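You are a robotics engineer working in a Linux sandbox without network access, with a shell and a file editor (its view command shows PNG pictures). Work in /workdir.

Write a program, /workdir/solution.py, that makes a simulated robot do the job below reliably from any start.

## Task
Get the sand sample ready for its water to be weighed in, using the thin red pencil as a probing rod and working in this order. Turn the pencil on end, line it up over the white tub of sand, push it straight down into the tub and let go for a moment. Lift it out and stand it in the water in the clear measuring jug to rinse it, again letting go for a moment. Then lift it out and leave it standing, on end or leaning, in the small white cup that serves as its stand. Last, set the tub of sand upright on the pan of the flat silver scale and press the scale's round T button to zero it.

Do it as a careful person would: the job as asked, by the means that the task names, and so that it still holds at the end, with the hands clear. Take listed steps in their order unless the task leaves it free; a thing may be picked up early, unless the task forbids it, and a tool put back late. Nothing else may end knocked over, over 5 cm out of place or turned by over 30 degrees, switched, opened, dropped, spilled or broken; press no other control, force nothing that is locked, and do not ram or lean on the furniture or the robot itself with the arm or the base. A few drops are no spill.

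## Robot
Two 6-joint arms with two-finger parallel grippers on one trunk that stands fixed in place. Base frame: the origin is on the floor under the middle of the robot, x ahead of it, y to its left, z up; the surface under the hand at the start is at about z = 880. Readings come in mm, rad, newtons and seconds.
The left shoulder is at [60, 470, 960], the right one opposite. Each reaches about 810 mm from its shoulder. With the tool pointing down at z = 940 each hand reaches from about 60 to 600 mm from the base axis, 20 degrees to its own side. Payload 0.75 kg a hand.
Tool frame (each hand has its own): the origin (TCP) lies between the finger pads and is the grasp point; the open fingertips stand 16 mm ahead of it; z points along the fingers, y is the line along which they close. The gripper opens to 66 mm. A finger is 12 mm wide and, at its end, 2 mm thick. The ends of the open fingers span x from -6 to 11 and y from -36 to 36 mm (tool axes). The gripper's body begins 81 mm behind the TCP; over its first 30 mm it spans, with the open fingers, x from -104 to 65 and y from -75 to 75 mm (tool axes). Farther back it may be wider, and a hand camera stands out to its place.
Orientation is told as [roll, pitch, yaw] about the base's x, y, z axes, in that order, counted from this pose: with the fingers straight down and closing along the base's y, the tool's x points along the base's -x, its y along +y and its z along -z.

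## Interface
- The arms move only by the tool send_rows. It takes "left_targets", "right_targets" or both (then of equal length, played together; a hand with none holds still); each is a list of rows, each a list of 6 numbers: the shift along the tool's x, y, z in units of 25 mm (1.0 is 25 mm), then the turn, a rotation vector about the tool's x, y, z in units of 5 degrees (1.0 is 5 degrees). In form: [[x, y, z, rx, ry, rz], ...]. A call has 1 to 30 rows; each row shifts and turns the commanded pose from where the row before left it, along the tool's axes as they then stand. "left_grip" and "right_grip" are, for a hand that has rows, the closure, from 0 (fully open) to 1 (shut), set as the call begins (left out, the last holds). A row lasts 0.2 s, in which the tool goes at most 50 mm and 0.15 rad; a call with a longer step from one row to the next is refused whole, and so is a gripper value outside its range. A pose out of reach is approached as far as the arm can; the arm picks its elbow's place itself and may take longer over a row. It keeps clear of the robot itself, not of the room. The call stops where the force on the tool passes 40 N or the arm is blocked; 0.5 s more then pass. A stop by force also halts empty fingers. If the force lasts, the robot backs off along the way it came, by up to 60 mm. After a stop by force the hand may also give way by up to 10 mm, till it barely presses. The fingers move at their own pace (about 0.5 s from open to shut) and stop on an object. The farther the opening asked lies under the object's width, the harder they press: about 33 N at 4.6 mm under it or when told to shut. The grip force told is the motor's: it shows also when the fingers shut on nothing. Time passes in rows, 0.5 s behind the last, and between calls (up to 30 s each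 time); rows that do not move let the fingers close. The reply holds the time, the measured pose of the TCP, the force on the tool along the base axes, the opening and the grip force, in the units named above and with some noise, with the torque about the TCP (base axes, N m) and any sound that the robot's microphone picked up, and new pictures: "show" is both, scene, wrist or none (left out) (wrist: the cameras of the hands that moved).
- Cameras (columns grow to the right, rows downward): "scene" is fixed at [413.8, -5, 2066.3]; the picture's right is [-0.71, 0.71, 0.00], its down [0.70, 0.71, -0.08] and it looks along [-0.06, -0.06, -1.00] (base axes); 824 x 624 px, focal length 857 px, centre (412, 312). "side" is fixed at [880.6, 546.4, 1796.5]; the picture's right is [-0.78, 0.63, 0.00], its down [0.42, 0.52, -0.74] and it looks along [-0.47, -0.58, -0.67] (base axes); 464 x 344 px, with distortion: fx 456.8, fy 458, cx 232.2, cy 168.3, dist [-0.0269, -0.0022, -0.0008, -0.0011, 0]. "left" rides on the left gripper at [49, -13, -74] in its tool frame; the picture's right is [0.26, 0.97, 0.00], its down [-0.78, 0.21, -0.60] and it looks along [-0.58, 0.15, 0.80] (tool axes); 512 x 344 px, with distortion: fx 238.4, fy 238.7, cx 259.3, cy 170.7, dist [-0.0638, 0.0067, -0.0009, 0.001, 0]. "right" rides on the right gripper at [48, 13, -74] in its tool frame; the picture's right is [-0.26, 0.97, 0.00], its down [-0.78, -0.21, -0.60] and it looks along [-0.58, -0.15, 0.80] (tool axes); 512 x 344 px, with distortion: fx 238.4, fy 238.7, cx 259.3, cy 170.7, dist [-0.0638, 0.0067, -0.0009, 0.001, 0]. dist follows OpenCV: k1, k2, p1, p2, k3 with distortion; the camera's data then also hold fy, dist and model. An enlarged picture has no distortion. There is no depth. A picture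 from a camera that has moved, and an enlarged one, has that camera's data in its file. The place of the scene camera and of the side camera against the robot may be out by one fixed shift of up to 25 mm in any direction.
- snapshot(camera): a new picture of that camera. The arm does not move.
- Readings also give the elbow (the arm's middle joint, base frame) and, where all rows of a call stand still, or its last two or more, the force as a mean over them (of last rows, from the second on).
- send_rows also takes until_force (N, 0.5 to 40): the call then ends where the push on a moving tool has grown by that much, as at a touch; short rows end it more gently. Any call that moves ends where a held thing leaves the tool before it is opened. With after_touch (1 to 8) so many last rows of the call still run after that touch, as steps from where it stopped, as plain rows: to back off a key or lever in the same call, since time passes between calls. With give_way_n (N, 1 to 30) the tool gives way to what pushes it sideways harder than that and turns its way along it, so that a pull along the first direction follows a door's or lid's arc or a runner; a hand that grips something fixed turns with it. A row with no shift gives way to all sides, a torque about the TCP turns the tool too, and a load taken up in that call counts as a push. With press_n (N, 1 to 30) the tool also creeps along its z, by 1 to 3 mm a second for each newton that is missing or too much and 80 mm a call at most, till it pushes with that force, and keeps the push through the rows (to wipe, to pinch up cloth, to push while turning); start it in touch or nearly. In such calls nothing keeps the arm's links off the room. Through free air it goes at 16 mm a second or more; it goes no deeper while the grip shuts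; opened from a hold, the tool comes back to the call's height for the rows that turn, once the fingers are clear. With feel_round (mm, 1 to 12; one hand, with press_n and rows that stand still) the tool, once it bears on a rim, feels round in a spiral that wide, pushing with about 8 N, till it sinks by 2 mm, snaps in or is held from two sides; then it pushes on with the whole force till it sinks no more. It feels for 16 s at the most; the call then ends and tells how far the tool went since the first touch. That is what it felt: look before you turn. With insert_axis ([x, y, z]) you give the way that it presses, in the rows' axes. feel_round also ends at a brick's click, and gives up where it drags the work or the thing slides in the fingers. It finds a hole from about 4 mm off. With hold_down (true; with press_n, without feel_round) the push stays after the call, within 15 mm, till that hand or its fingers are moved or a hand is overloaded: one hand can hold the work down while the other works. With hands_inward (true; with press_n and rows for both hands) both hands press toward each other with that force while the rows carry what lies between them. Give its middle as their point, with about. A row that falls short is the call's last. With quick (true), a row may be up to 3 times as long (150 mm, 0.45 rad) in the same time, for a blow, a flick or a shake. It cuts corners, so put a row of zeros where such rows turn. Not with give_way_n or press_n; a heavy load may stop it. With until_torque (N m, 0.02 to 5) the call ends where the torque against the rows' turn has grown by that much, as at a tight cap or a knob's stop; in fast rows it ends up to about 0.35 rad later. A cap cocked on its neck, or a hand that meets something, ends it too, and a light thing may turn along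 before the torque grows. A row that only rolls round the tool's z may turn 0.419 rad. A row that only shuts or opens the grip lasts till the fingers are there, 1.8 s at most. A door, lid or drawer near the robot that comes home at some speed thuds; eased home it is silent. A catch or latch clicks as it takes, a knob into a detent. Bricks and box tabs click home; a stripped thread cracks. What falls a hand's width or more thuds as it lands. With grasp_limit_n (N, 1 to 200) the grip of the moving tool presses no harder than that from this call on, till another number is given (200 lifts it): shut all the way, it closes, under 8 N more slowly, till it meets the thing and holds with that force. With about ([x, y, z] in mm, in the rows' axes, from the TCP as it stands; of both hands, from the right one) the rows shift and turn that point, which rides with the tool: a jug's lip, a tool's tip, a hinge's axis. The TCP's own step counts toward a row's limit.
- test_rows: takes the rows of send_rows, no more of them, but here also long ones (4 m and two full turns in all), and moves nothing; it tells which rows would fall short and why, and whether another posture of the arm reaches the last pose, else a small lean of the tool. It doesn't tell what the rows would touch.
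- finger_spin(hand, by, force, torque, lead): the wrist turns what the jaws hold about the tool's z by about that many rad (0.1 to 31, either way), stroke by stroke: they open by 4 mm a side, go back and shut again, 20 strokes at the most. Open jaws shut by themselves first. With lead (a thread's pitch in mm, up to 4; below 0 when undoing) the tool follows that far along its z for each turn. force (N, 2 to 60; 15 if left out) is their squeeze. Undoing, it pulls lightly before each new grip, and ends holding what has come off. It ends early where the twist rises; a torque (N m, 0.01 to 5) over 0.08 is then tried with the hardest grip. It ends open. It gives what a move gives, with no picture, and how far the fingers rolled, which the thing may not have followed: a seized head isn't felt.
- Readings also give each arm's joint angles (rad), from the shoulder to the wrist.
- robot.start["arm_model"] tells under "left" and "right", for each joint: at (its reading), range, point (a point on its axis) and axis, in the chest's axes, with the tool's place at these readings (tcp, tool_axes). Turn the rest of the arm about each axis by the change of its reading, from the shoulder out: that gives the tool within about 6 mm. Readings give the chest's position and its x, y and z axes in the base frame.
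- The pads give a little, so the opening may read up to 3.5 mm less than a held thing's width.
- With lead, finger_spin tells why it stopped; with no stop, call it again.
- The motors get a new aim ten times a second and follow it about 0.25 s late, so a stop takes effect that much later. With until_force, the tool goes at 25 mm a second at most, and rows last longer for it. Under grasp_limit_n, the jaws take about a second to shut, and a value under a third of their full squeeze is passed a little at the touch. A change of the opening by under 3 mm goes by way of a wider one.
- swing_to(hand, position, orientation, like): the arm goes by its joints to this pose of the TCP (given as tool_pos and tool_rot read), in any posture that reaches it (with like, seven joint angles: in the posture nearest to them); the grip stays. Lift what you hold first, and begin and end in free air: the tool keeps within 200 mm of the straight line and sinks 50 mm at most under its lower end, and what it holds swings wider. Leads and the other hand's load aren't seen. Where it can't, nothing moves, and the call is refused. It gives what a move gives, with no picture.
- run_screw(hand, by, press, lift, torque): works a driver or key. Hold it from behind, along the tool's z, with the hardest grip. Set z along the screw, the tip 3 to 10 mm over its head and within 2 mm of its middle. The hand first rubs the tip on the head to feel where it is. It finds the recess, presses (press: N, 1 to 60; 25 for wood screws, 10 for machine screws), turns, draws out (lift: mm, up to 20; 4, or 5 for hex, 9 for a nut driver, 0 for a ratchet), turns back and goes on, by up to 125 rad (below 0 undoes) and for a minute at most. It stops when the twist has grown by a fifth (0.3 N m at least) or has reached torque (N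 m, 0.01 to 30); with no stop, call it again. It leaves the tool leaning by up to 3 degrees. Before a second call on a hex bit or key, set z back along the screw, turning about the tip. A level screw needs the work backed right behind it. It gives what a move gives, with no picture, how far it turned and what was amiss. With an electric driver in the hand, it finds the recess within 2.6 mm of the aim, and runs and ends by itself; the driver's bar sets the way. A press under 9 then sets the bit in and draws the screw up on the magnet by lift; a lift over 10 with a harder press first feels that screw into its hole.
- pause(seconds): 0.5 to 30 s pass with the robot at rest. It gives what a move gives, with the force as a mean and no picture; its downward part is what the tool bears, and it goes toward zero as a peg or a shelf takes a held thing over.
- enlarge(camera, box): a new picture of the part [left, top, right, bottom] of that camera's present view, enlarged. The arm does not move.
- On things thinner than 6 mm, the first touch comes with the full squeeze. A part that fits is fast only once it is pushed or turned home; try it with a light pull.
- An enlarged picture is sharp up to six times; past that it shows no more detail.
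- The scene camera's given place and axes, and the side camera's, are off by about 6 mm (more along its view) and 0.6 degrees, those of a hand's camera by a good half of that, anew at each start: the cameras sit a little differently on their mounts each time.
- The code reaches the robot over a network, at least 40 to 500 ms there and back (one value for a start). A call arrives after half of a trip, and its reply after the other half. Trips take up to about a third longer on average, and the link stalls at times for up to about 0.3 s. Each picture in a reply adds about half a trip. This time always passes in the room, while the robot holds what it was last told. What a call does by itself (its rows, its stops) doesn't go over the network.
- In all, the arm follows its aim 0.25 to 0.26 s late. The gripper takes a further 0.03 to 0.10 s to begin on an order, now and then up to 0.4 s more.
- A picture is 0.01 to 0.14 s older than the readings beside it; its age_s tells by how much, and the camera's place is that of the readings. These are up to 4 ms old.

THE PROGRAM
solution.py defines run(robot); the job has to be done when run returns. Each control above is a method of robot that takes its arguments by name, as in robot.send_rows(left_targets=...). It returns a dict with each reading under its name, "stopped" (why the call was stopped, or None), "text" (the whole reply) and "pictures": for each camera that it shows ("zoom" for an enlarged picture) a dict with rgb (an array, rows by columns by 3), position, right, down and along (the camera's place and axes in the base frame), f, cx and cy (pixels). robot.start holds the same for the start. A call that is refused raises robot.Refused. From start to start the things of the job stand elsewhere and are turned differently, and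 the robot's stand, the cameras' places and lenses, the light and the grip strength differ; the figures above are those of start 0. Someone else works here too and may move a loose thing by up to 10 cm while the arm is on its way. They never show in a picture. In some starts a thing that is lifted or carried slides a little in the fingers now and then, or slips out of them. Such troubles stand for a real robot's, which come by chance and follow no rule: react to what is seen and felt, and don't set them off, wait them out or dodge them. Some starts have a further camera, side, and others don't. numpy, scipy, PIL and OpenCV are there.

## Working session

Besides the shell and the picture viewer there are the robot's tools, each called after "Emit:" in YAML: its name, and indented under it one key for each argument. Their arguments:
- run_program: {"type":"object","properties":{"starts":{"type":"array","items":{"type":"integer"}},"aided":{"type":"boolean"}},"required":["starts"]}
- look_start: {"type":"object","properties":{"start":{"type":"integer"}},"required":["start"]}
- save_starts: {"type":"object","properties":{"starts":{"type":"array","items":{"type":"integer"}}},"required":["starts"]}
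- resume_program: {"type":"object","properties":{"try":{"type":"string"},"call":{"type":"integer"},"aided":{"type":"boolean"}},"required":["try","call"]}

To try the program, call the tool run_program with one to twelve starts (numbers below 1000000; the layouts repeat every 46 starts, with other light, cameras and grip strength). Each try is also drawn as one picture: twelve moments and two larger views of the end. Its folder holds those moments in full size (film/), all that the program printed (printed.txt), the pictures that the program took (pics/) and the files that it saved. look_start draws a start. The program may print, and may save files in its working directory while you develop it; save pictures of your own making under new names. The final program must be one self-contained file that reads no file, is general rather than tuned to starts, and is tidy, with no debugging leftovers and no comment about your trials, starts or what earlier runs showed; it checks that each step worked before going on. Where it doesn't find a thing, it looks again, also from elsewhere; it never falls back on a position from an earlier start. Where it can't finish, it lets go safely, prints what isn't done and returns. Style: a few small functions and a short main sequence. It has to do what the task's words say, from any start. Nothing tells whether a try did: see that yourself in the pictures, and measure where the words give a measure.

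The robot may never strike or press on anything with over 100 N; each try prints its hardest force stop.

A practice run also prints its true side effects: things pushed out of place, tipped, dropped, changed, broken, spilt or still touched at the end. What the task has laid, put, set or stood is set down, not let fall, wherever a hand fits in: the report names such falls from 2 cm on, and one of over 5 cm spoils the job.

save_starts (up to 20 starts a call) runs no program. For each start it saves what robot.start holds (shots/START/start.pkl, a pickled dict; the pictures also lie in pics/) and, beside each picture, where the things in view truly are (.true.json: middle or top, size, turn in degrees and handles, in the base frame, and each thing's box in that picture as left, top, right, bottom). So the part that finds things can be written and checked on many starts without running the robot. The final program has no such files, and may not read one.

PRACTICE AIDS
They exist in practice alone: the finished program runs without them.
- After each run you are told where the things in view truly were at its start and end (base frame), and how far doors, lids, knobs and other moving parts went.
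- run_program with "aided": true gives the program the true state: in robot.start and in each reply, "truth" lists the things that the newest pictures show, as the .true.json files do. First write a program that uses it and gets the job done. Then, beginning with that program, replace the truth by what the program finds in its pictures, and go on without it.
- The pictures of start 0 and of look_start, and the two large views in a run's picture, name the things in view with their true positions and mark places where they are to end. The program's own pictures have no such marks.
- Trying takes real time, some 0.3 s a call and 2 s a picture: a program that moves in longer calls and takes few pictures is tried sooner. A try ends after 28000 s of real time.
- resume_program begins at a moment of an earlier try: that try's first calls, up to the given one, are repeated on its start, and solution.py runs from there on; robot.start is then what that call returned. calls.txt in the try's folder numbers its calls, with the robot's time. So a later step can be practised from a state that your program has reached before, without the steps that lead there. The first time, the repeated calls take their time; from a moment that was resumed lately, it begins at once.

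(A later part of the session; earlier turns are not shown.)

Emit:
run_program:
  starts: [312,313,314,315,316,317,318,319,320,321,322,323]

```text
start 312: the program ran to its end; ended at 438 s after 198 calls; force stops 0; side effects: none; picture: runs/034_start312/film.png
truly, at the start (base frame, mm): pencil middle [334.0, 253.0, 884.0], turned -121.0 degrees; sand tub middle [330.0, -20.0, 923.0], turned 0.0 degrees; measuring jug middle [538.0, 232.0, 952.0], turned 144.0 degrees; dosing cup middle [515.0, 61.0, 923.0], turned 156.0 degrees; kitchen scale pan top [565.0, -130.0, 898.0], turned -90.0 degrees; kitchen scale tare button middle [460.0, -195.0, 899.0], slid to -0.0 (shut 0.0, open 2.0); mixer switch middle [566.0, 460.0, 1157.0], turned to -60.0 degrees (shut -60.0, open 60.0); belt start button middle [554.0, -556.0, 943.0], slid to -0.0 (shut 0.0, open 4.0); gauging trowel middle [330.0, -755.0, 908.0], turned -90.0 degrees; marker pen middle [267.0, -230.0, 889.0], turned -90.0 degrees; belt stop button middle [554.0, -622.0, 943.0], slid to -0.0 (shut 0.0, open 4.0); mixer paddle middle [640.0, 460.0, 977.0], turned to -0.0 degrees (shut 0.0, open 360.0); belt direction switch middle [617.0, -556.0, 944.0], turned to -35.0 degrees (shut -35.0, open 35.0); mixing bowl middle [640.0, 460.0, 965.0], turned -90.0 degrees; belt speed switch middle [617.0, -622.0, 944.0], turned to -35.0 degrees (shut -35.0, open 35.0); mixer head middle [725.0, 460.0, 1180.0], slid to 0.0 (shut 0.0, open 170.0)
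truly, at the end (base frame, mm): pencil middle [494.0, 63.0, 959.0], turned -7.0 degrees; sand tub middle [582.0, -129.0, 941.0], turned -7.0 degrees; measuring jug middle [538.0, 232.0, 952.0], turned 144.0 degrees; dosing cup middle [516.0, 61.0, 923.0], turned 156.0 degrees; kitchen scale pan top [565.0, -130.0, 898.0], turned -90.0 degrees; kitchen scale tare button middle [460.0, -195.0, 899.0], slid to -0.0 (shut 0.0, open 2.0); gauging trowel middle [330.0, -755.0, 908.0], turned -90.0 degrees; marker pen middle [267.0, -230.0, 889.0], turned -90.0 degrees; belt start button middle [554.0, -556.0, 943.0], slid to -0.0 (shut 0.0, open 4.0); belt stop button middle [554.0, -622.0, 943.0], slid to -0.0 (shut 0.0, open 4.0); belt direction switch middle [617.0, -556.0, 944.0], turned to -35.0 degrees (shut -35.0, open 35.0); mixer paddle middle [640.0, 460.0, 977.0], turned to -0.0 degrees (shut 0.0, open 360.0); mixing bowl middle [640.0, 460.0, 965.0], turned -90.0 degrees; belt speed switch middle [617.0, -622.0, 944.0], turned to -35.0 degrees (shut -35.0, open 35.0); mixer head middle [725.0, 460.0, 1180.0], slid to 0.0 (shut 0.0, open 170.0)
truly, parts that move: kitchen scale tare button slides from 0 (shut) to 2 (open) mm: -0 at the start, -0 to 2 on the way, -0 at the end; mixer switch turns from -60 (shut) to 60 (open) degrees: -60 at the start, -60 to -60 on the way, -60 at the end; belt start button slides from 0 (shut) to 4 (open) mm: -0 at the start, -0 to -0 on the way, -0 at the end; belt stop button slides from 0 (shut) to 4 (open) mm: -0 at the start, -0 to -0 on the way, -0 at the end; mixer paddle turns from 0 (shut) to 360 (open) degrees: -0 at the start, -0 to -0 on the way, -0 at the end; belt direction switch turns from -35 (shut) to 35 (open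) degrees: -35 at the start, -35 to -35 on the way, -35 at the end; belt speed switch turns from -35 (shut) to 35 (open) degrees: -35 at the start, -35 to -35 on the way, -35 at the end; mixer head slides from 0 (shut) to 170 (open) mm: 0 at the start, 0 to 0 on the way, 0 at the end
Done: finding the things
Done: probing the sand
Done: rinsing the pencil
Done: standing the pencil in its cup
Done: setting the tub on the scale
Done: zeroing the scale

start 313: the program ran to its end; ended at 400 s after 192 calls; force stops 0; side effects: none; picture: runs/034_start313/film.png
truly, at the start (base frame, mm): pencil middle [387.0, 273.0, 884.0], turned 9.0 degrees; sand tub middle [337.0, -45.0, 923.0], turned 12.0 degrees; measuring jug middle [580.0, 228.0, 952.0], turned -77.0 degrees; dosing cup middle [581.0, 51.0, 923.0], turned 46.0 degrees; kitchen scale pan top [597.0, -130.0, 898.0], turned -90.0 degrees; kitchen scale tare button middle [492.0, -195.0, 899.0], slid to -0.0 (shut 0.0, open 2.0); mixer switch middle [616.0, 460.0, 1157.0], turned to -60.0 degrees (shut -60.0, open 60.0); gauging trowel middle [380.0, -755.0, 908.0], turned -90.0 degrees; marker pen middle [299.0, -230.0, 889.0], turned -90.0 degrees; belt start button middle [604.0, -556.0, 943.0], slid to -0.0 (shut 0.0, open 4.0); belt stop button middle [604.0, -622.0, 943.0], slid to -0.0 (shut 0.0, open 4.0); mixer paddle middle [690.0, 460.0, 977.0], turned to -0.0 degrees (shut 0.0, open 360.0); belt direction switch middle [667.0, -556.0, 944.0], turned to -35.0 degrees (shut -35.0, open 35.0); mixing bowl middle [690.0, 460.0, 965.0], turned -90.0 degrees
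truly, at the end (base frame, mm): pencil middle [561.0, 53.0, 959.0], turned -5.0 degrees; sand tub middle [603.0, -131.0, 941.0], turned 8.0 degrees; measuring jug middle [580.0, 228.0, 952.0], turned -77.0 degrees; dosing cup middle [583.0, 51.0, 923.0], turned 46.0 degrees; kitchen scale pan top [597.0, -130.0, 898.0], turned -90.0 degrees; kitchen scale tare button middle [492.0, -195.0, 899.0], slid to -0.0 (shut 0.0, open 2.0); mixer switch middle [616.0, 460.0, 1157.0], turned to -60.0 degrees (shut -60.0, open 60.0); gauging trowel middle [380.0, -755.0, 908.0], turned -90.0 degrees; marker pen middle [299.0, -230.0, 889.0], turned -90.0 degrees; belt start button middle [604.0, -556.0, 943.0], slid to -0.0 (shut 0.0, open 4.0); belt stop button middle [604.0, -622.0, 943.0], slid to -0.0 (shut 0.0, open 4.0)
truly, parts that move: kitchen scale tare button slides from 0 (shut) to 2 (open) mm: -0 at the start, -0 to 2 on the way, -0 at the end; mixer switch turns from -60 (shut) to 60 (open) degrees: -60 at the start, -60 to -60 on the way, -60 at the end; belt start button slides from 0 (shut) to 4 (open) mm: -0 at the start, -0 to -0 on the way, -0 at the end; belt stop button slides from 0 (shut) to 4 (open) mm: -0 at the start, -0 to -0 on the way, -0 at the end; mixer paddle turns from 0 (shut) to 360 (open) degrees: -0 at the start, -0 to -0 on the way, -0 at the end; belt direction switch turns from -35 (shut) to 35 (open) degrees: -35 at the start, -35 to -35 on the way, -35 at the end; mixer head slides from 0 (shut) to 170 (open) mm: 0 at the start, 0 to 0 on the way, 0 at the end; top tool chest drawer slides from 0 (shut) to 375 (open) mm: 0 at the start, 0 to 0 on the way, 0 at the end
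Done: finding the things
Done: probing the sand
Done: rinsing the pencil
Done: standing the pencil in its cup
Done: setting the tub on the scale
Done: zeroing the scale

start 314: the program ran to its end; ended at 396 s after 195 calls; force stops 0; side effects: none; picture: runs/034_start314/film.png
truly, at the start (base frame, mm): pencil middle [406.0, 7.0, 884.0], turned -109.0 degrees; sand tub middle [450.0, -169.0, 923.0], turned -69.0 degrees; measuring jug middle [705.0, 134.0, 952.0], turned -114.0 degrees; dosing cup middle [638.0, -23.0, 923.0], turned 81.0 degrees; kitchen scale pan top [680.0, -230.0, 898.0], turned -90.0 degrees; kitchen scale tare button middle [575.0, -295.0, 899.0], slid to -0.0 (shut 0.0, open 2.0); mixer switch middle [566.0, 360.0, 1157.0], turned to -60.0 degrees (shut -60.0, open 60.0); marker pen middle [382.0, -330.0, 889.0], turned -90.0 degrees; mixer paddle middle [640.0, 360.0, 977.0], turned to -0.0 degrees (shut 0.0, open 360.0); mixing bowl middle [640.0, 360.0, 965.0], turned -90.0 degrees; mixer head middle [725.0, 360.0, 1180.0], slid to 0.0 (shut 0.0, open 170.0)
truly, at the end (base frame, mm): pencil middle [617.0, -17.0, 959.0], turned -21.0 degrees; sand tub middle [694.0, -229.0, 941.0], turned -63.0 degrees; measuring jug middle [705.0, 134.0, 952.0], turned -114.0 degrees; dosing cup middle [638.0, -25.0, 923.0], turned 80.0 degrees; kitchen scale pan top [680.0, -230.0, 898.0], turned -90.0 degrees; kitchen scale tare button middle [575.0, -295.0, 899.0], slid to -0.0 (shut 0.0, open 2.0); mixer switch middle [566.0, 360.0, 1157.0], turned to -60.0 degrees (shut -60.0, open 60.0); marker pen middle [382.0, -330.0, 889.0], turned -90.0 degrees; belt start button middle [554.0, -656.0, 943.0], slid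 to -0.0 (shut 0.0, open 4.0); gauging trowel middle [330.0, -855.0, 908.0], turned -90.0 degrees; mixer paddle middle [640.0, 360.0, 977.0], turned to -0.0 degrees (shut 0.0, open 360.0); mixing bowl middle [640.0, 360.0, 965.0], turned -90.0 degrees; belt direction switch middle [617.0, -656.0, 944.0], turned to -35.0 degrees (shut -35.0, open 35.0)
truly, parts that move: kitchen scale tare button slides from 0 (shut) to 2 (open) mm: -0 at the start, -0 to 2 on the way, -0 at the end; mixer switch turns from -60 (shut) to 60 (open) degrees: -60 at the start, -60 to -60 on the way, -60 at the end; mixer paddle turns from 0 (shut) to 360 (open) degrees: -0 at the start, -0 to -0 on the way, -0 at the end; mixer head slides from 0 (shut) to 170 (open) mm: 0 at the start, 0 to 0 on the way, 0 at the end; belt start button slides from 0 (shut) to 4 (open) mm: -0 at the start, -0 to -0 on the way, -0 at the end; belt stop button slides from 0 (shut) to 4 (open) mm: -0 at the start, -0 to -0 on the way, -0 at the end; belt direction switch turns from -35 (shut) to 35 (open) degrees: -35 at the start, -35 to -35 on the way, -35 at the end; top tool chest drawer slides from 0 (shut) to 375 (open) mm: 0 at the start, 0 to 0 on the way, 0 at the end
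Done: finding the things
Done: probing the sand
Done: rinsing the pencil
Done: standing the pencil in its cup
Done: setting the tub on the scale
Done: zeroing the scale

start 315: the program ran to its end; ended at 364 s after 192 calls; force stops 0; side effects: none; picture: runs/034_start315/film.png
truly, at the start (base frame, mm): pencil middle [301.0, 91.0, 884.0], turned -101.0 degrees; sand tub middle [331.0, -117.0, 923.0], turned -168.0 degrees; measuring jug middle [597.0, 172.0, 952.0], turned -165.0 degrees; dosing cup middle [566.0, -1.0, 923.0], turned -49.0 degrees; kitchen scale pan top [571.0, -180.0, 898.0], turned -90.0 degrees; kitchen scale tare button middle [466.0, -245.0, 899.0], slid to -0.0 (shut 0.0, open 2.0); mixer switch middle [566.0, 410.0, 1157.0], turned to -60.0 degrees (shut -60.0, open 60.0); marker pen middle [273.0, -280.0, 889.0], turned -90.0 degrees; belt start button middle [554.0, -606.0, 943.0], slid to -0.0 (shut 0.0, open 4.0); gauging trowel middle [330.0, -805.0, 908.0], turned -90.0 degrees; belt stop button middle [554.0, -672.0, 943.0], slid to -0.0 (shut 0.0, open 4.0); mixer paddle middle [640.0, 410.0, 977.0], turned to -0.0 degrees (shut 0.0, open 360.0); mixing bowl middle [640.0, 410.0, 965.0], turned -90.0 degrees; belt direction switch middle [617.0, -606.0, 944.0], turned to -35.0 degrees (shut -35.0, open 35.0); mixer head middle [725.0, 410.0, 1180.0], slid to 0.0 (shut 0.0, open 170.0); belt speed switch middle [617.0, -672.0, 944.0], turned to -35.0 degrees (shut -35.0, open 35.0)
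truly, at the end (base frame, mm): pencil middle [545.0, -2.0, 959.0], turned 0.0 degrees; sand tub middle [583.0, -179.0, 941.0], turned -171.0 degrees; measuring jug middle [597.0, 172.0, 952.0], turned -165.0 degrees; dosing cup middle [567.0, -2.0, 923.0], turned -49.0 degrees; kitchen scale pan top [571.0, -180.0, 898.0], turned -90.0 degrees; kitchen scale tare button middle [466.0, -245.0, 899.0], slid to -0.0 (shut 0.0, open 2.0); mixer switch middle [566.0, 410.0, 1157.0], turned to -60.0 degrees (shut -60.0, open 60.0); marker pen middle [273.0, -280.0, 889.0], turned -90.0 degrees; belt start button middle [554.0, -606.0, 943.0], slid to -0.0 (shut 0.0, open 4.0); gauging trowel middle [330.0, -805.0, 908.0], turned -90.0 degrees; belt stop button middle [554.0, -672.0, 943.0], slid to -0.0 (shut 0.0, open 4.0); mixer paddle middle [640.0, 410.0, 977.0], turned to -0.0 degrees (shut 0.0, open 360.0); belt direction switch middle [617.0, -606.0, 944.0], turned to -35.0 degrees (shut -35.0, open 35.0); mixing bowl middle [640.0, 410.0, 965.0], turned -90.0 degrees; belt speed switch middle [617.0, -672.0, 944.0], turned to -35.0 degrees (shut -35.0, open 35.0)
truly, parts that move: kitchen scale tare button slides from 0 (shut) to 2 (open) mm: -0 at the start, -0 to 2 on the way, -0 at the end; mixer switch turns from -60 (shut) to 60 (open) degrees: -60 at the start, -60 to -60 on the way, -60 at the end; belt start button slides from 0 (shut) to 4 (open) mm: -0 at the start, -0 to -0 on the way, -0 at the end; belt stop button slides from 0 (shut) to 4 (open) mm: -0 at the start, -0 to -0 on the way, -0 at the end; mixer paddle turns from 0 (shut) to 360 (open) degrees: -0 at the start, -0 to -0 on the way, -0 at the end; belt direction switch turns from -35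 (shut) to 35 (open) degrees: -35 at the start, -35 to -35 on the way, -35 at the end; mixer head slides from 0 (shut) to 170 (open) mm: 0 at the start, 0 to 0 on the way, 0 at the end; belt speed switch turns from -35 (shut) to 35 (open) degrees: -35 at the start, -35 to -35 on the way, -35 at the end
Done: finding the things
Done: probing the sand
Done: rinsing the pencil
Done: standing the pencil in its cup
Done: setting the tub on the scale
Done: zeroing the scale

start 316: the program ran to its end; ended at 448 s after 188 calls; force stops 0; side effects: none; picture: runs/034_start316/film.png
truly, at the start (base frame, mm): pencil middle [299.0, 197.0, 884.0], turned -61.0 degrees; sand tub middle [418.0, -15.0, 923.0], turned -141.0 degrees; measuring jug middle [561.0, 280.0, 952.0], turned -47.0 degrees; dosing cup middle [576.0, 74.0, 923.0], turned 161.0 degrees; kitchen scale pan top [666.0, -80.0, 898.0], turned -90.0 degrees; kitchen scale tare button middle [561.0, -145.0, 899.0], slid to -0.0 (shut 0.0, open 2.0); mixer switch middle [566.0, 510.0, 1157.0], turned to -60.0 degrees (shut -60.0, open 60.0); gauging trowel middle [330.0, -705.0, 908.0], turned -90.0 degrees; belt start button middle [554.0, -506.0, 943.0], slid to -0.0 (shut 0.0, open 4.0); belt stop button middle [554.0, -572.0, 943.0], slid to -0.0 (shut 0.0, open 4.0); belt direction switch middle [617.0, -506.0, 944.0], turned to -35.0 degrees (shut -35.0, open 35.0); mixer paddle middle [640.0, 510.0, 977.0], turned to -0.0 degrees (shut 0.0, open 360.0); belt speed switch middle [617.0, -572.0, 944.0], turned to -35.0 degrees (shut -35.0, open 35.0); marker pen middle [368.0, -180.0, 889.0], turned -90.0 degrees; mixing bowl middle [640.0, 510.0, 965.0], turned -90.0 degrees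; mixer head middle [725.0, 510.0, 1180.0], slid to 0.0 (shut 0.0, open 170.0)
truly, at the end (base frame, mm): pencil middle [554.0, 75.0, 959.0], turned 3.0 degrees; sand tub middle [668.0, -89.0, 941.0], turned -152.0 degrees; measuring jug middle [561.0, 280.0, 952.0], turned -47.0 degrees; dosing cup middle [576.0, 75.0, 923.0], turned 161.0 degrees; kitchen scale pan top [666.0, -80.0, 898.0], turned -90.0 degrees; kitchen scale tare button middle [561.0, -145.0, 899.0], slid to -0.0 (shut 0.0, open 2.0); mixer switch middle [566.0, 510.0, 1157.0], turned to -60.0 degrees (shut -60.0, open 60.0); gauging trowel middle [330.0, -705.0, 908.0], turned -90.0 degrees; belt start button middle [554.0, -506.0, 943.0], slid to -0.0 (shut 0.0, open 4.0); belt stop button middle [554.0, -572.0, 943.0], slid to -0.0 (shut 0.0, open 4.0); belt direction switch middle [617.0, -506.0, 944.0], turned to -35.0 degrees (shut -35.0, open 35.0); marker pen middle [368.0, -180.0, 889.0], turned -90.0 degrees; mixer paddle middle [640.0, 510.0, 977.0], turned to -0.0 degrees (shut 0.0, open 360.0); belt speed switch middle [617.0, -572.0, 944.0], turned to -35.0 degrees (shut -35.0, open 35.0); mixing bowl middle [640.0, 510.0, 965.0], turned -90.0 degrees; mixer head middle [725.0, 510.0, 1180.0], slid to 0.0 (shut 0.0, open 170.0)
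truly, parts that move: kitchen scale tare button slides from 0 (shut) to 2 (open) mm: -0 at the start, -0 to 2 on the way, -0 at the end; mixer switch turns from -60 (shut) to 60 (open) degrees: -60 at the start, -60 to -60 on the way, -60 at the end; belt start button slides from 0 (shut) to 4 (open) mm: -0 at the start, -0 to -0 on the way, -0 at the end; belt stop button slides from 0 (shut) to 4 (open) mm: -0 at the start, -0 to -0 on the way, -0 at the end; belt direction switch turns from -35 (shut) to 35 (open) degrees: -35 at the start, -35 to -35 on the way, -35 at the end; mixer paddle turns from 0 (shut) to 360 (open) degrees: -0 at the start, -0 to -0 on the way, -0 at the end; belt speed switch turns from -35 (shut) to 35 (open) degrees: -35 at the start, -35 to -35 on the way, -35 at the end; mixer head slides from 0 (shut) to 170 (open) mm: 0 at the start, 0 to 0 on the way, 0 at the end
Done: finding the things
Done: probing the sand
Done: rinsing the pencil
Done: standing the pencil in its cup
Done: setting the tub on the scale
Done: zeroing the scale

start 317: the program ran to its end; ended at 400 s after 187 calls; force stops 0; side effects: none; picture: runs/034_start317/film.png
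truly, at the start (base frame, mm): pencil middle [418.0, 267.0, 884.0], turned -129.0 degrees; sand tub middle [465.0, -18.0, 923.0], turned 103.0 degrees; measuring jug middle [634.0, 265.0, 952.0], turned -1.0 degrees; dosing cup middle [499.0, 113.0, 923.0], turned -166.0 degrees; kitchen scale pan top [687.0, -80.0, 898.0], turned -90.0 degrees; kitchen scale tare button middle [582.0, -145.0, 899.0], slid to -0.0 (shut 0.0, open 2.0); mixer switch middle [566.0, 510.0, 1157.0], turned to -60.0 degrees (shut -60.0, open 60.0); gauging trowel middle [330.0, -705.0, 908.0], turned -90.0 degrees; belt start button middle [554.0, -506.0, 943.0], slid to -0.0 (shut 0.0, open 4.0); belt stop button middle [554.0, -572.0, 943.0], slid to -0.0 (shut 0.0, open 4.0); belt direction switch middle [617.0, -506.0, 944.0], turned to -35.0 degrees (shut -35.0, open 35.0); mixer paddle middle [640.0, 510.0, 977.0], turned to -0.0 degrees (shut 0.0, open 360.0); belt speed switch middle [617.0, -572.0, 944.0], turned to -35.0 degrees (shut -35.0, open 35.0); mixing bowl middle [640.0, 510.0, 965.0], turned -90.0 degrees; marker pen middle [389.0, -180.0, 889.0], turned -90.0 degrees; mixer head middle [725.0, 510.0, 1180.0], slid to 0.0 (shut 0.0, open 170.0)
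truly, at the end (base frame, mm): pencil middle [477.0, 113.0, 959.0], turned -1.0 degrees; sand tub middle [670.0, -94.0, 941.0], turned 109.0 degrees; measuring jug middle [634.0, 265.0, 952.0], turned 0.0 degrees; dosing cup middle [499.0, 112.0, 923.0], turned -166.0 degrees; kitchen scale pan top [687.0, -80.0, 898.0], turned -90.0 degrees; kitchen scale tare button middle [582.0, -145.0, 899.0], slid to -0.0 (shut 0.0, open 2.0); mixer switch middle [566.0, 510.0, 1157.0], turned to -60.0 degrees (shut -60.0, open 60.0); gauging trowel middle [330.0, -705.0, 908.0], turned -90.0 degrees; belt start button middle [554.0, -506.0, 943.0], slid to -0.0 (shut 0.0, open 4.0); belt stop button middle [554.0, -572.0, 943.0], slid to -0.0 (shut 0.0, open 4.0); belt direction switch middle [617.0, -506.0, 944.0], turned to -35.0 degrees (shut -35.0, open 35.0); marker pen middle [389.0, -180.0, 889.0], turned -90.0 degrees; mixer paddle middle [640.0, 510.0, 977.0], turned to -0.0 degrees (shut 0.0, open 360.0); belt speed switch middle [617.0, -572.0, 944.0], turned to -35.0 degrees (shut -35.0, open 35.0); mixing bowl middle [640.0, 510.0, 965.0], turned -90.0 degrees; mixer head middle [725.0, 510.0, 1180.0], slid to 0.0 (shut 0.0, open 170.0)
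truly, parts that move: kitchen scale tare button slides from 0 (shut) to 2 (open) mm: -0 at the start, -0 to 2 on the way, -0 at the end; mixer switch turns from -60 (shut) to 60 (open) degrees: -60 at the start, -60 to -60 on the way, -60 at the end; belt start button slides from 0 (shut) to 4 (open) mm: -0 at the start, -0 to -0 on the way, -0 at the end; belt stop button slides from 0 (shut) to 4 (open) mm: -0 at the start, -0 to -0 on the way, -0 at the end; belt direction switch turns from -35 (shut) to 35 (open) degrees: -35 at the start, -35 to -35 on the way, -35 at the end; mixer paddle turns from 0 (shut) to 360 (open) degrees: -0 at the start, -0 to -0 on the way, -0 at the end; belt speed switch turns from -35 (shut) to 35 (open) degrees: -35 at the start, -35 to -35 on the way, -35 at the end; mixer head slides from 0 (shut) to 170 (open) mm: 0 at the start, 0 to 0 on the way, 0 at the end
Done: finding the things
Done: probing the sand
Done: rinsing the pencil
Done: standing the pencil in its cup
Done: setting the tub on the scale
Done: zeroing the scale

start 318: the program ran to its end; ended at 365 s after 194 calls; force stops 0; side effects: none; picture: runs/034_start318/film.png
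truly, at the start (base frame, mm): pencil middle [276.0, 216.0, 884.0], turned -111.0 degrees; sand tub middle [312.0, -79.0, 923.0], turned -3.0 degrees; measuring jug middle [582.0, 229.0, 952.0], turned 4.0 degrees; dosing cup middle [492.0, 16.0, 923.0], turned 1.0 degrees; kitchen scale pan top [574.0, -180.0, 898.0], turned -90.0 degrees; kitchen scale tare button middle [469.0, -245.0, 899.0], slid to -0.0 (shut 0.0, open 2.0); mixer switch middle [566.0, 410.0, 1157.0], turned to -60.0 degrees (shut -60.0, open 60.0); marker pen middle [276.0, -280.0, 889.0], turned -90.0 degrees; belt start button middle [554.0, -606.0, 943.0], slid to -0.0 (shut 0.0, open 4.0); gauging trowel middle [330.0, -805.0, 908.0], turned -90.0 degrees; belt stop button middle [554.0, -672.0, 943.0], slid to -0.0 (shut 0.0, open 4.0); mixer paddle middle [640.0, 410.0, 977.0], turned to -0.0 degrees (shut 0.0, open 360.0); mixing bowl middle [640.0, 410.0, 965.0], turned -90.0 degrees; belt direction switch middle [617.0, -606.0, 944.0], turned to -35.0 degrees (shut -35.0, open 35.0); mixer head middle [725.0, 410.0, 1180.0], slid to 0.0 (shut 0.0, open 170.0); belt speed switch middle [617.0, -672.0, 944.0], turned to -35.0 degrees (shut -35.0, open 35.0)
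truly, at the end (base frame, mm): pencil middle [471.0, 17.0, 959.0], turned -5.0 degrees; sand tub middle [586.0, -174.0, 941.0], turned -15.0 degrees; measuring jug middle [581.0, 229.0, 952.0], turned 3.0 degrees; dosing cup middle [493.0, 16.0, 923.0], turned 1.0 degrees; kitchen scale pan top [574.0, -180.0, 898.0], turned -90.0 degrees; kitchen scale tare button middle [469.0, -245.0, 899.0], slid to -0.0 (shut 0.0, open 2.0); marker pen middle [276.0, -280.0, 889.0], turned -90.0 degrees; belt start button middle [554.0, -606.0, 943.0], slid to -0.0 (shut 0.0, open 4.0); gauging trowel middle [330.0, -805.0, 908.0], turned -90.0 degrees; belt stop button middle [554.0, -672.0, 943.0], slid to -0.0 (shut 0.0, open 4.0); mixer paddle middle [640.0, 410.0, 977.0], turned to -0.0 degrees (shut 0.0, open 360.0); belt direction switch middle [617.0, -606.0, 944.0], turned to -35.0 degrees (shut -35.0, open 35.0); mixing bowl middle [640.0, 410.0, 965.0], turned -90.0 degrees; belt speed switch middle [617.0, -672.0, 944.0], turned to -35.0 degrees (shut -35.0, open 35.0)
truly, parts that move: kitchen scale tare button slides from 0 (shut) to 2 (open) mm: -0 at the start, -0 to 2 on the way, -0 at the end; mixer switch turns from -60 (shut) to 60 (open) degrees: -60 at the start, -60 to -60 on the way, -60 at the end; belt start button slides from 0 (shut) to 4 (open) mm: -0 at the start, -0 to -0 on the way, -0 at the end; belt stop button slides from 0 (shut) to 4 (open) mm: -0 at the start, -0 to -0 on the way, -0 at the end; mixer paddle turns from 0 (shut) to 360 (open) degrees: -0 at the start, -0 to -0 on the way, -0 at the end; belt direction switch turns from -35 (shut) to 35 (open) degrees: -35 at the start, -35 to -35 on the way, -35 at the end; mixer head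 slides from 0 (shut) to 170 (open) mm: 0 at the start, 0 to 0 on the way, 0 at the end; belt speed switch turns from -35 (shut) to 35 (open) degrees: -35 at the start, -35 to -35 on the way, -35 at the end
Done: finding the things
Done: probing the sand
Done: rinsing the pencil
Done: standing the pencil in its cup
Done: setting the tub on the scale
Done: zeroing the scale

start 319: the program ran to its end; ended at 484 s after 197 calls; force stops 0; side effects: none; picture: runs/034_start319/film.png
truly, at the start (base frame, mm): pencil middle [369.0, 100.0, 884.0], turned -167.0 degrees; sand tub middle [403.0, -70.0, 923.0], turned 105.0 degrees; measuring jug middle [558.0, 178.0, 952.0], turned 68.0 degrees; dosing cup middle [564.0, 14.0, 923.0], turned -11.0 degrees; kitchen scale pan top [628.0, -180.0, 898.0], turned -90.0 degrees; kitchen scale tare button middle [523.0, -245.0, 899.0], slid to -0.0 (shut 0.0, open 2.0); mixer switch middle [616.0, 410.0, 1157.0], turned to -60.0 degrees (shut -60.0, open 60.0); marker pen middle [330.0, -280.0, 889.0], turned -90.0 degrees; gauging trowel middle [380.0, -805.0, 908.0], turned -90.0 degrees; belt start button middle [604.0, -606.0, 943.0], slid to -0.0 (shut 0.0, open 4.0); belt stop button middle [604.0, -672.0, 943.0], slid to -0.0 (shut 0.0, open 4.0); mixer paddle middle [690.0, 410.0, 977.0], turned to -0.0 degrees (shut 0.0, open 360.0); mixing bowl middle [690.0, 410.0, 965.0], turned -90.0 degrees; belt direction switch middle [667.0, -606.0, 944.0], turned to -35.0 degrees (shut -35.0, open 35.0)
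truly, at the end (base frame, mm): pencil middle [543.0, 15.0, 959.0], turned -2.0 degrees; sand tub middle [634.0, -171.0, 941.0], turned 99.0 degrees; measuring jug middle [558.0, 178.0, 952.0], turned 68.0 degrees; dosing cup middle [564.0, 13.0, 923.0], turned -11.0 degrees; kitchen scale pan top [628.0, -180.0, 898.0], turned -90.0 degrees; kitchen scale tare button middle [523.0, -245.0, 899.0], slid to -0.0 (shut 0.0, open 2.0); marker pen middle [330.0, -280.0, 889.0], turned -90.0 degrees; mixer switch middle [616.0, 410.0, 1157.0], turned to -60.0 degrees (shut -60.0, open 60.0); gauging trowel middle [380.0, -805.0, 908.0], turned -90.0 degrees; belt start button middle [604.0, -606.0, 943.0], slid to -0.0 (shut 0.0, open 4.0); belt stop button middle [604.0, -672.0, 943.0], slid to -0.0 (shut 0.0, open 4.0)
truly, parts that move: kitchen scale tare button slides from 0 (shut) to 2 (open) mm: -0 at the start, -0 to 2 on the way, -0 at the end; mixer switch turns from -60 (shut) to 60 (open) degrees: -60 at the start, -60 to -60 on the way, -60 at the end; belt start button slides from 0 (shut) to 4 (open) mm: -0 at the start, -0 to -0 on the way, -0 at the end; belt stop button slides from 0 (shut) to 4 (open) mm: -0 at the start, -0 to -0 on the way, -0 at the end; mixer paddle turns from 0 (shut) to 360 (open) degrees: -0 at the start, -0 to -0 on the way, -0 at the end; belt direction switch turns from -35 (shut) to 35 (open) degrees: -35 at the start, -35 to -35 on the way, -35 at the end; mixer head slides from 0 (shut) to 170 (open) mm: 0 at the start, 0 to 0 on the way, 0 at the end; plasticiser pump slides from 0 (shut) to 13 (open) mm: -0 at the start, -0 to -0 on the way, -0 at the end
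Done: finding the things
Done: probing the sand
Done: rinsing the pencil
Done: standing the pencil in its cup
Done: setting the tub on the scale
Done: zeroing the scale

start 320: the program ran to its end; ended at 371 s after 195 calls; force stops 0; side effects: none; picture: runs/034_start320/film.png
truly, at the start (base frame, mm): pencil middle [301.0, 170.0, 884.0], turned 87.0 degrees; sand tub middle [339.0, -76.0, 923.0], turned -175.0 degrees; measuring jug middle [568.0, 259.0, 952.0], turned 88.0 degrees; dosing cup middle [606.0, 69.0, 923.0], turned 103.0 degrees; kitchen scale pan top [631.0, -130.0, 898.0], turned -90.0 degrees; kitchen scale tare button middle [526.0, -195.0, 899.0], slid to -0.0 (shut 0.0, open 2.0); mixer switch middle [616.0, 460.0, 1157.0], turned to -60.0 degrees (shut -60.0, open 60.0); gauging trowel middle [380.0, -755.0, 908.0], turned -90.0 degrees; marker pen middle [333.0, -230.0, 889.0], turned -90.0 degrees; belt start button middle [604.0, -556.0, 943.0], slid to -0.0 (shut 0.0, open 4.0); belt stop button middle [604.0, -622.0, 943.0], slid to -0.0 (shut 0.0, open 4.0); mixer paddle middle [690.0, 460.0, 977.0], turned to -0.0 degrees (shut 0.0, open 360.0); belt direction switch middle [667.0, -556.0, 944.0], turned to -35.0 degrees (shut -35.0, open 35.0); mixing bowl middle [690.0, 460.0, 965.0], turned -90.0 degrees; belt speed switch middle [667.0, -622.0, 944.0], turned to -35.0 degrees (shut -35.0, open 35.0)
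truly, at the end (base frame, mm): pencil middle [585.0, 68.0, 959.0], turned 4.0 degrees; sand tub middle [646.0, -126.0, 941.0], turned 178.0 degrees; measuring jug middle [568.0, 259.0, 952.0], turned 88.0 degrees; dosing cup middle [607.0, 68.0, 923.0], turned 102.0 degrees; kitchen scale pan top [631.0, -130.0, 898.0], turned -90.0 degrees; kitchen scale tare button middle [526.0, -195.0, 899.0], slid to -0.0 (shut 0.0, open 2.0); gauging trowel middle [380.0, -755.0, 908.0], turned -90.0 degrees; marker pen middle [333.0, -230.0, 889.0], turned -90.0 degrees; belt start button middle [604.0, -556.0, 943.0], slid to -0.0 (shut 0.0, open 4.0); belt stop button middle [604.0, -622.0, 943.0], slid to -0.0 (shut 0.0, open 4.0)
truly, parts that move: kitchen scale tare button slides from 0 (shut) to 2 (open) mm: -0 at the start, -0 to 2 on the way, -0 at the end; mixer switch turns from -60 (shut) to 60 (open) degrees: -60 at the start, -60 to -60 on the way, -60 at the end; belt start button slides from 0 (shut) to 4 (open) mm: -0 at the start, -0 to -0 on the way, -0 at the end; belt stop button slides from 0 (shut) to 4 (open) mm: -0 at the start, -0 to -0 on the way, -0 at the end; mixer paddle turns from 0 (shut) to 360 (open) degrees: -0 at the start, -0 to -0 on the way, -0 at the end; belt direction switch turns from -35 (shut) to 35 (open) degrees: -35 at the start, -35 to -35 on the way, -35 at the end; belt speed switch turns from -35 (shut) to 35 (open) degrees: -35 at the start, -35 to -35 on the way, -35 at the end; mixer head slides from 0 (shut) to 170 (open) mm: 0 at the start, 0 to 0 on the way, 0 at the end
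Done: finding the things
Done: probing the sand
Done: rinsing the pencil
Done: standing the pencil in its cup
Done: setting the tub on the scale
Done: zeroing the scale

start 321: the program ran to its end; ended at 394 s after 186 calls; force stops 0; side effects: none; picture: runs/034_start321/film.png
truly, at the start (base frame, mm): pencil middle [418.0, 218.0, 884.0], turned 77.0 degrees; sand tub middle [346.0, 6.0, 923.0], turned 122.0 degrees; measuring jug middle [639.0, 73.0, 952.0], turned -90.0 degrees; dosing cup middle [496.0, 30.0, 923.0], turned -90.0 degrees; kitchen scale pan top [634.0, -180.0, 898.0], turned -90.0 degrees; kitchen scale tare button middle [529.0, -245.0, 899.0], slid to -0.0 (shut 0.0, open 2.0); mixer switch middle [616.0, 410.0, 1157.0], turned to -60.0 degrees (shut -60.0, open 60.0); marker pen middle [336.0, -280.0, 889.0], turned -90.0 degrees; gauging trowel middle [380.0, -805.0, 908.0], turned -90.0 degrees; belt start button middle [604.0, -606.0, 943.0], slid to -0.0 (shut 0.0, open 4.0); belt stop button middle [604.0, -672.0, 943.0], slid to -0.0 (shut 0.0, open 4.0); mixer paddle middle [690.0, 410.0, 977.0], turned to -0.0 degrees (shut 0.0, open 360.0); belt direction switch middle [667.0, -606.0, 944.0], turned to -35.0 degrees (shut -35.0, open 35.0); mixing bowl middle [690.0, 410.0, 965.0], turned -90.0 degrees
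truly, at the end (base frame, mm): pencil middle [474.0, 25.0, 959.0], turned 13.0 degrees; sand tub middle [642.0, -178.0, 941.0], turned 116.0 degrees; measuring jug middle [639.0, 73.0, 952.0], turned -90.0 degrees; dosing cup middle [496.0, 30.0, 923.0], turned -90.0 degrees; kitchen scale pan top [634.0, -180.0, 898.0], turned -90.0 degrees; kitchen scale tare button middle [529.0, -245.0, 899.0], slid to -0.0 (shut 0.0, open 2.0); marker pen middle [336.0, -280.0, 889.0], turned -90.0 degrees; mixer switch middle [616.0, 410.0, 1157.0], turned to -60.0 degrees (shut -60.0, open 60.0); gauging trowel middle [380.0, -805.0, 908.0], turned -90.0 degrees; belt start button middle [604.0, -606.0, 943.0], slid to -0.0 (shut 0.0, open 4.0); belt stop button middle [604.0, -672.0, 943.0], slid to -0.0 (shut 0.0, open 4.0)
truly, parts that move: kitchen scale tare button slides from 0 (shut) to 2 (open) mm: -0 at the start, -0 to 2 on the way, -0 at the end; mixer switch turns from -60 (shut) to 60 (open) degrees: -60 at the start, -60 to -60 on the way, -60 at the end; belt start button slides from 0 (shut) to 4 (open) mm: -0 at the start, -0 to -0 on the way, -0 at the end; belt stop button slides from 0 (shut) to 4 (open) mm: -0 at the start, -0 to -0 on the way, -0 at the end; mixer paddle turns from 0 (shut) to 360 (open) degrees: -0 at the start, -0 to -0 on the way, -0 at the end; belt direction switch turns from -35 (shut) to 35 (open) degrees: -35 at the start, -35 to -35 on the way, -35 at the end; mixer head slides from 0 (shut) to 170 (open) mm: 0 at the start, 0 to 0 on the way, 0 at the end; top tool chest drawer slides from 0 (shut) to 375 (open) mm: 0 at the start, 0 to 0 on the way, 0 at the end
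Done: finding the things
Done: probing the sand
Done: rinsing the pencil
Done: standing the pencil in its cup
Done: setting the tub on the scale
Done: zeroing the scale

start 322: the program ran to its end; ended at 399 s after 203 calls; force stops 0; side effects: none; picture: runs/034_start322/film.png
truly, at the start (base frame, mm): pencil middle [292.0, 98.0, 884.0], turned -2.0 degrees; sand tub middle [336.0, -154.0, 923.0], turned -163.0 degrees; measuring jug middle [506.0, 158.0, 952.0], turned -153.0 degrees; dosing cup middle [630.0, -70.0, 923.0], turned 71.0 degrees; kitchen scale pan top [664.0, -230.0, 898.0], turned -90.0 degrees; kitchen scale tare button middle [559.0, -295.0, 899.0], slid to -0.0 (shut 0.0, open 2.0); mixer switch middle [566.0, 360.0, 1157.0], turned to -60.0 degrees (shut -60.0, open 60.0); marker pen middle [366.0, -330.0, 889.0], turned -90.0 degrees; mixer paddle middle [640.0, 360.0, 977.0], turned to -0.0 degrees (shut 0.0, open 360.0); mixing bowl middle [640.0, 360.0, 965.0], turned -90.0 degrees; mixer head middle [725.0, 360.0, 1180.0], slid to 0.0 (shut 0.0, open 170.0)
truly, at the end (base frame, mm): pencil middle [608.0, -63.0, 959.0], turned -23.0 degrees; sand tub middle [672.0, -226.0, 941.0], turned -168.0 degrees; measuring jug middle [506.0, 158.0, 952.0], turned -153.0 degrees; dosing cup middle [628.0, -70.0, 923.0], turned 73.0 degrees; kitchen scale pan top [664.0, -230.0, 898.0], turned -90.0 degrees; kitchen scale tare button middle [559.0, -295.0, 899.0], slid to -0.0 (shut 0.0, open 2.0); marker pen middle [366.0, -330.0, 889.0], turned -90.0 degrees; mixer switch middle [566.0, 360.0, 1157.0], turned to -60.0 degrees (shut -60.0, open 60.0); belt start button middle [554.0, -656.0, 943.0], slid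 to -0.0 (shut 0.0, open 4.0); gauging trowel middle [330.0, -855.0, 908.0], turned -90.0 degrees; mixer paddle middle [640.0, 360.0, 977.0], turned to -0.0 degrees (shut 0.0, open 360.0); belt stop button middle [554.0, -722.0, 943.0], slid to -0.0 (shut 0.0, open 4.0); mixing bowl middle [640.0, 360.0, 965.0], turned -90.0 degrees; belt direction switch middle [617.0, -656.0, 944.0], turned to -35.0 degrees (shut -35.0, open 35.0)
truly, parts that move: kitchen scale tare button slides from 0 (shut) to 2 (open) mm: -0 at the start, -0 to 2 on the way, -0 at the end; mixer switch turns from -60 (shut) to 60 (open) degrees: -60 at the start, -60 to -60 on the way, -60 at the end; mixer paddle turns from 0 (shut) to 360 (open) degrees: -0 at the start, -0 to -0 on the way, -0 at the end; mixer head slides from 0 (shut) to 170 (open) mm: 0 at the start, 0 to 0 on the way, 0 at the end; belt start button slides from 0 (shut) to 4 (open) mm: -0 at the start, -0 to -0 on the way, -0 at the end; belt stop button slides from 0 (shut) to 4 (open) mm: -0 at the start, -0 to -0 on the way, -0 at the end; belt direction switch turns from -35 (shut) to 35 (open) degrees: -35 at the start, -35 to -35 on the way, -35 at the end; top tool chest drawer slides from 0 (shut) to 375 (open) mm: 0 at the start, 0 to 0 on the way, 0 at the end
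Done: finding the things
Done: probing the sand
Done: rinsing the pencil
Done: standing the pencil in its cup
Done: setting the tub on the scale
Done: zeroing the scale

start 323: the program ran to its end; ended at 436 s after 188 calls; force stops 0; side effects: none; picture: runs/034_start323/film.png
truly, at the start (base frame, mm): pencil middle [401.0, 220.0, 884.0], turned 76.0 degrees; sand tub middle [422.0, -81.0, 923.0], turned -57.0 degrees; measuring jug middle [615.0, 214.0, 952.0], turned -4.0 degrees; dosing cup middle [565.0, 56.0, 923.0], turned 68.0 degrees; kitchen scale pan top [678.0, -147.0, 898.0], turned -90.0 degrees; kitchen scale tare button middle [573.0, -212.0, 899.0], slid to -0.0 (shut 0.0, open 2.0); mixer switch middle [616.0, 410.0, 1157.0], turned to -60.0 degrees (shut -60.0, open 60.0); marker pen middle [380.0, -247.0, 889.0], turned -90.0 degrees; gauging trowel middle [380.0, -805.0, 908.0], turned -90.0 degrees; belt start button middle [604.0, -606.0, 943.0], slid to -0.0 (shut 0.0, open 4.0); belt stop button middle [604.0, -672.0, 943.0], slid to -0.0 (shut 0.0, open 4.0); mixer paddle middle [690.0, 410.0, 977.0], turned to -0.0 degrees (shut 0.0, open 360.0); mixing bowl middle [690.0, 410.0, 965.0], turned -90.0 degrees; belt direction switch middle [667.0, -606.0, 944.0], turned to -35.0 degrees (shut -35.0, open 35.0)
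truly, at the end (base frame, mm): pencil middle [543.0, 57.0, 959.0], turned 2.0 degrees; sand tub middle [671.0, -151.0, 941.0], turned -55.0 degrees; measuring jug middle [615.0, 214.0, 952.0], turned -3.0 degrees; dosing cup middle [565.0, 56.0, 923.0], turned 68.0 degrees; kitchen scale pan top [678.0, -147.0, 898.0], turned -90.0 degrees; kitchen scale tare button middle [573.0, -212.0, 899.0], slid to -0.0 (shut 0.0, open 2.0); mixer switch middle [616.0, 410.0, 1157.0], turned to -60.0 degrees (shut -60.0, open 60.0); marker pen middle [380.0, -247.0, 889.0], turned -90.0 degrees; gauging trowel middle [380.0, -805.0, 908.0], turned -90.0 degrees; belt start button middle [604.0, -606.0, 943.0], slid to -0.0 (shut 0.0, open 4.0); belt stop button middle [604.0, -672.0, 943.0], slid to -0.0 (shut 0.0, open 4.0)
truly, parts that move: kitchen scale tare button slides from 0 (shut) to 2 (open) mm: -0 at the start, -0 to 2 on the way, -0 at the end; mixer switch turns from -60 (shut) to 60 (open) degrees: -60 at the start, -60 to -60 on the way, -60 at the end; belt start button slides from 0 (shut) to 4 (open) mm: -0 at the start, -0 to -0 on the way, -0 at the end; belt stop button slides from 0 (shut) to 4 (open) mm: -0 at the start, -0 to -0 on the way, -0 at the end; mixer paddle turns from 0 (shut) to 360 (open) degrees: -0 at the start, -0 to -0 on the way, -0 at the end; belt direction switch turns from -35 (shut) to 35 (open) degrees: -35 at the start, -35 to -35 on the way, -35 at the end; mixer head slides from 0 (shut) to 170 (open) mm: 0 at the start, 0 to 0 on the way, 0 at the end; top tool chest drawer slides from 0 (shut) to 375 (open) mm: 0 at the start, 0 to 0 on the way, 0 at the end
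Done: finding the things
Done: probing the sand
Done: rinsing the pencil
Done: standing the pencil in its cup
Done: setting the tub on the scale
Done: zeroing the scale
```

```bash
cd /workdir; python3 dev/chk.py 034; python3 - <<'E'
import glob,cv2,numpy as np
ims=[]
for d in sorted(glob.glob('runs/034_start*')):
    P=sorted(glob.glob(d+'/pics/*_zoom.png'),key=lambda f:int(f.split('/')[-1].split('_')[0]))
    im=cv2.resize(cv2.imread(P[-1]),(494,374),interpolation=cv2.INTER_AREA); cv2.putText(im,d[-3:],(3,20),0,0.7,(0,255,255),2); ims.append(im)
cv2.imwrite('dev/b.png',np.vstack([np.hstack(ims[i:i+4]) for i in (0,4,8)]))
E
for d in runs/034_start*; do cmp -s solution.py $d/solution.py || echo differs $d; done; grep -h -v "^Done" runs/034_start*/printed.txt | wc -l
```

```text
0
```

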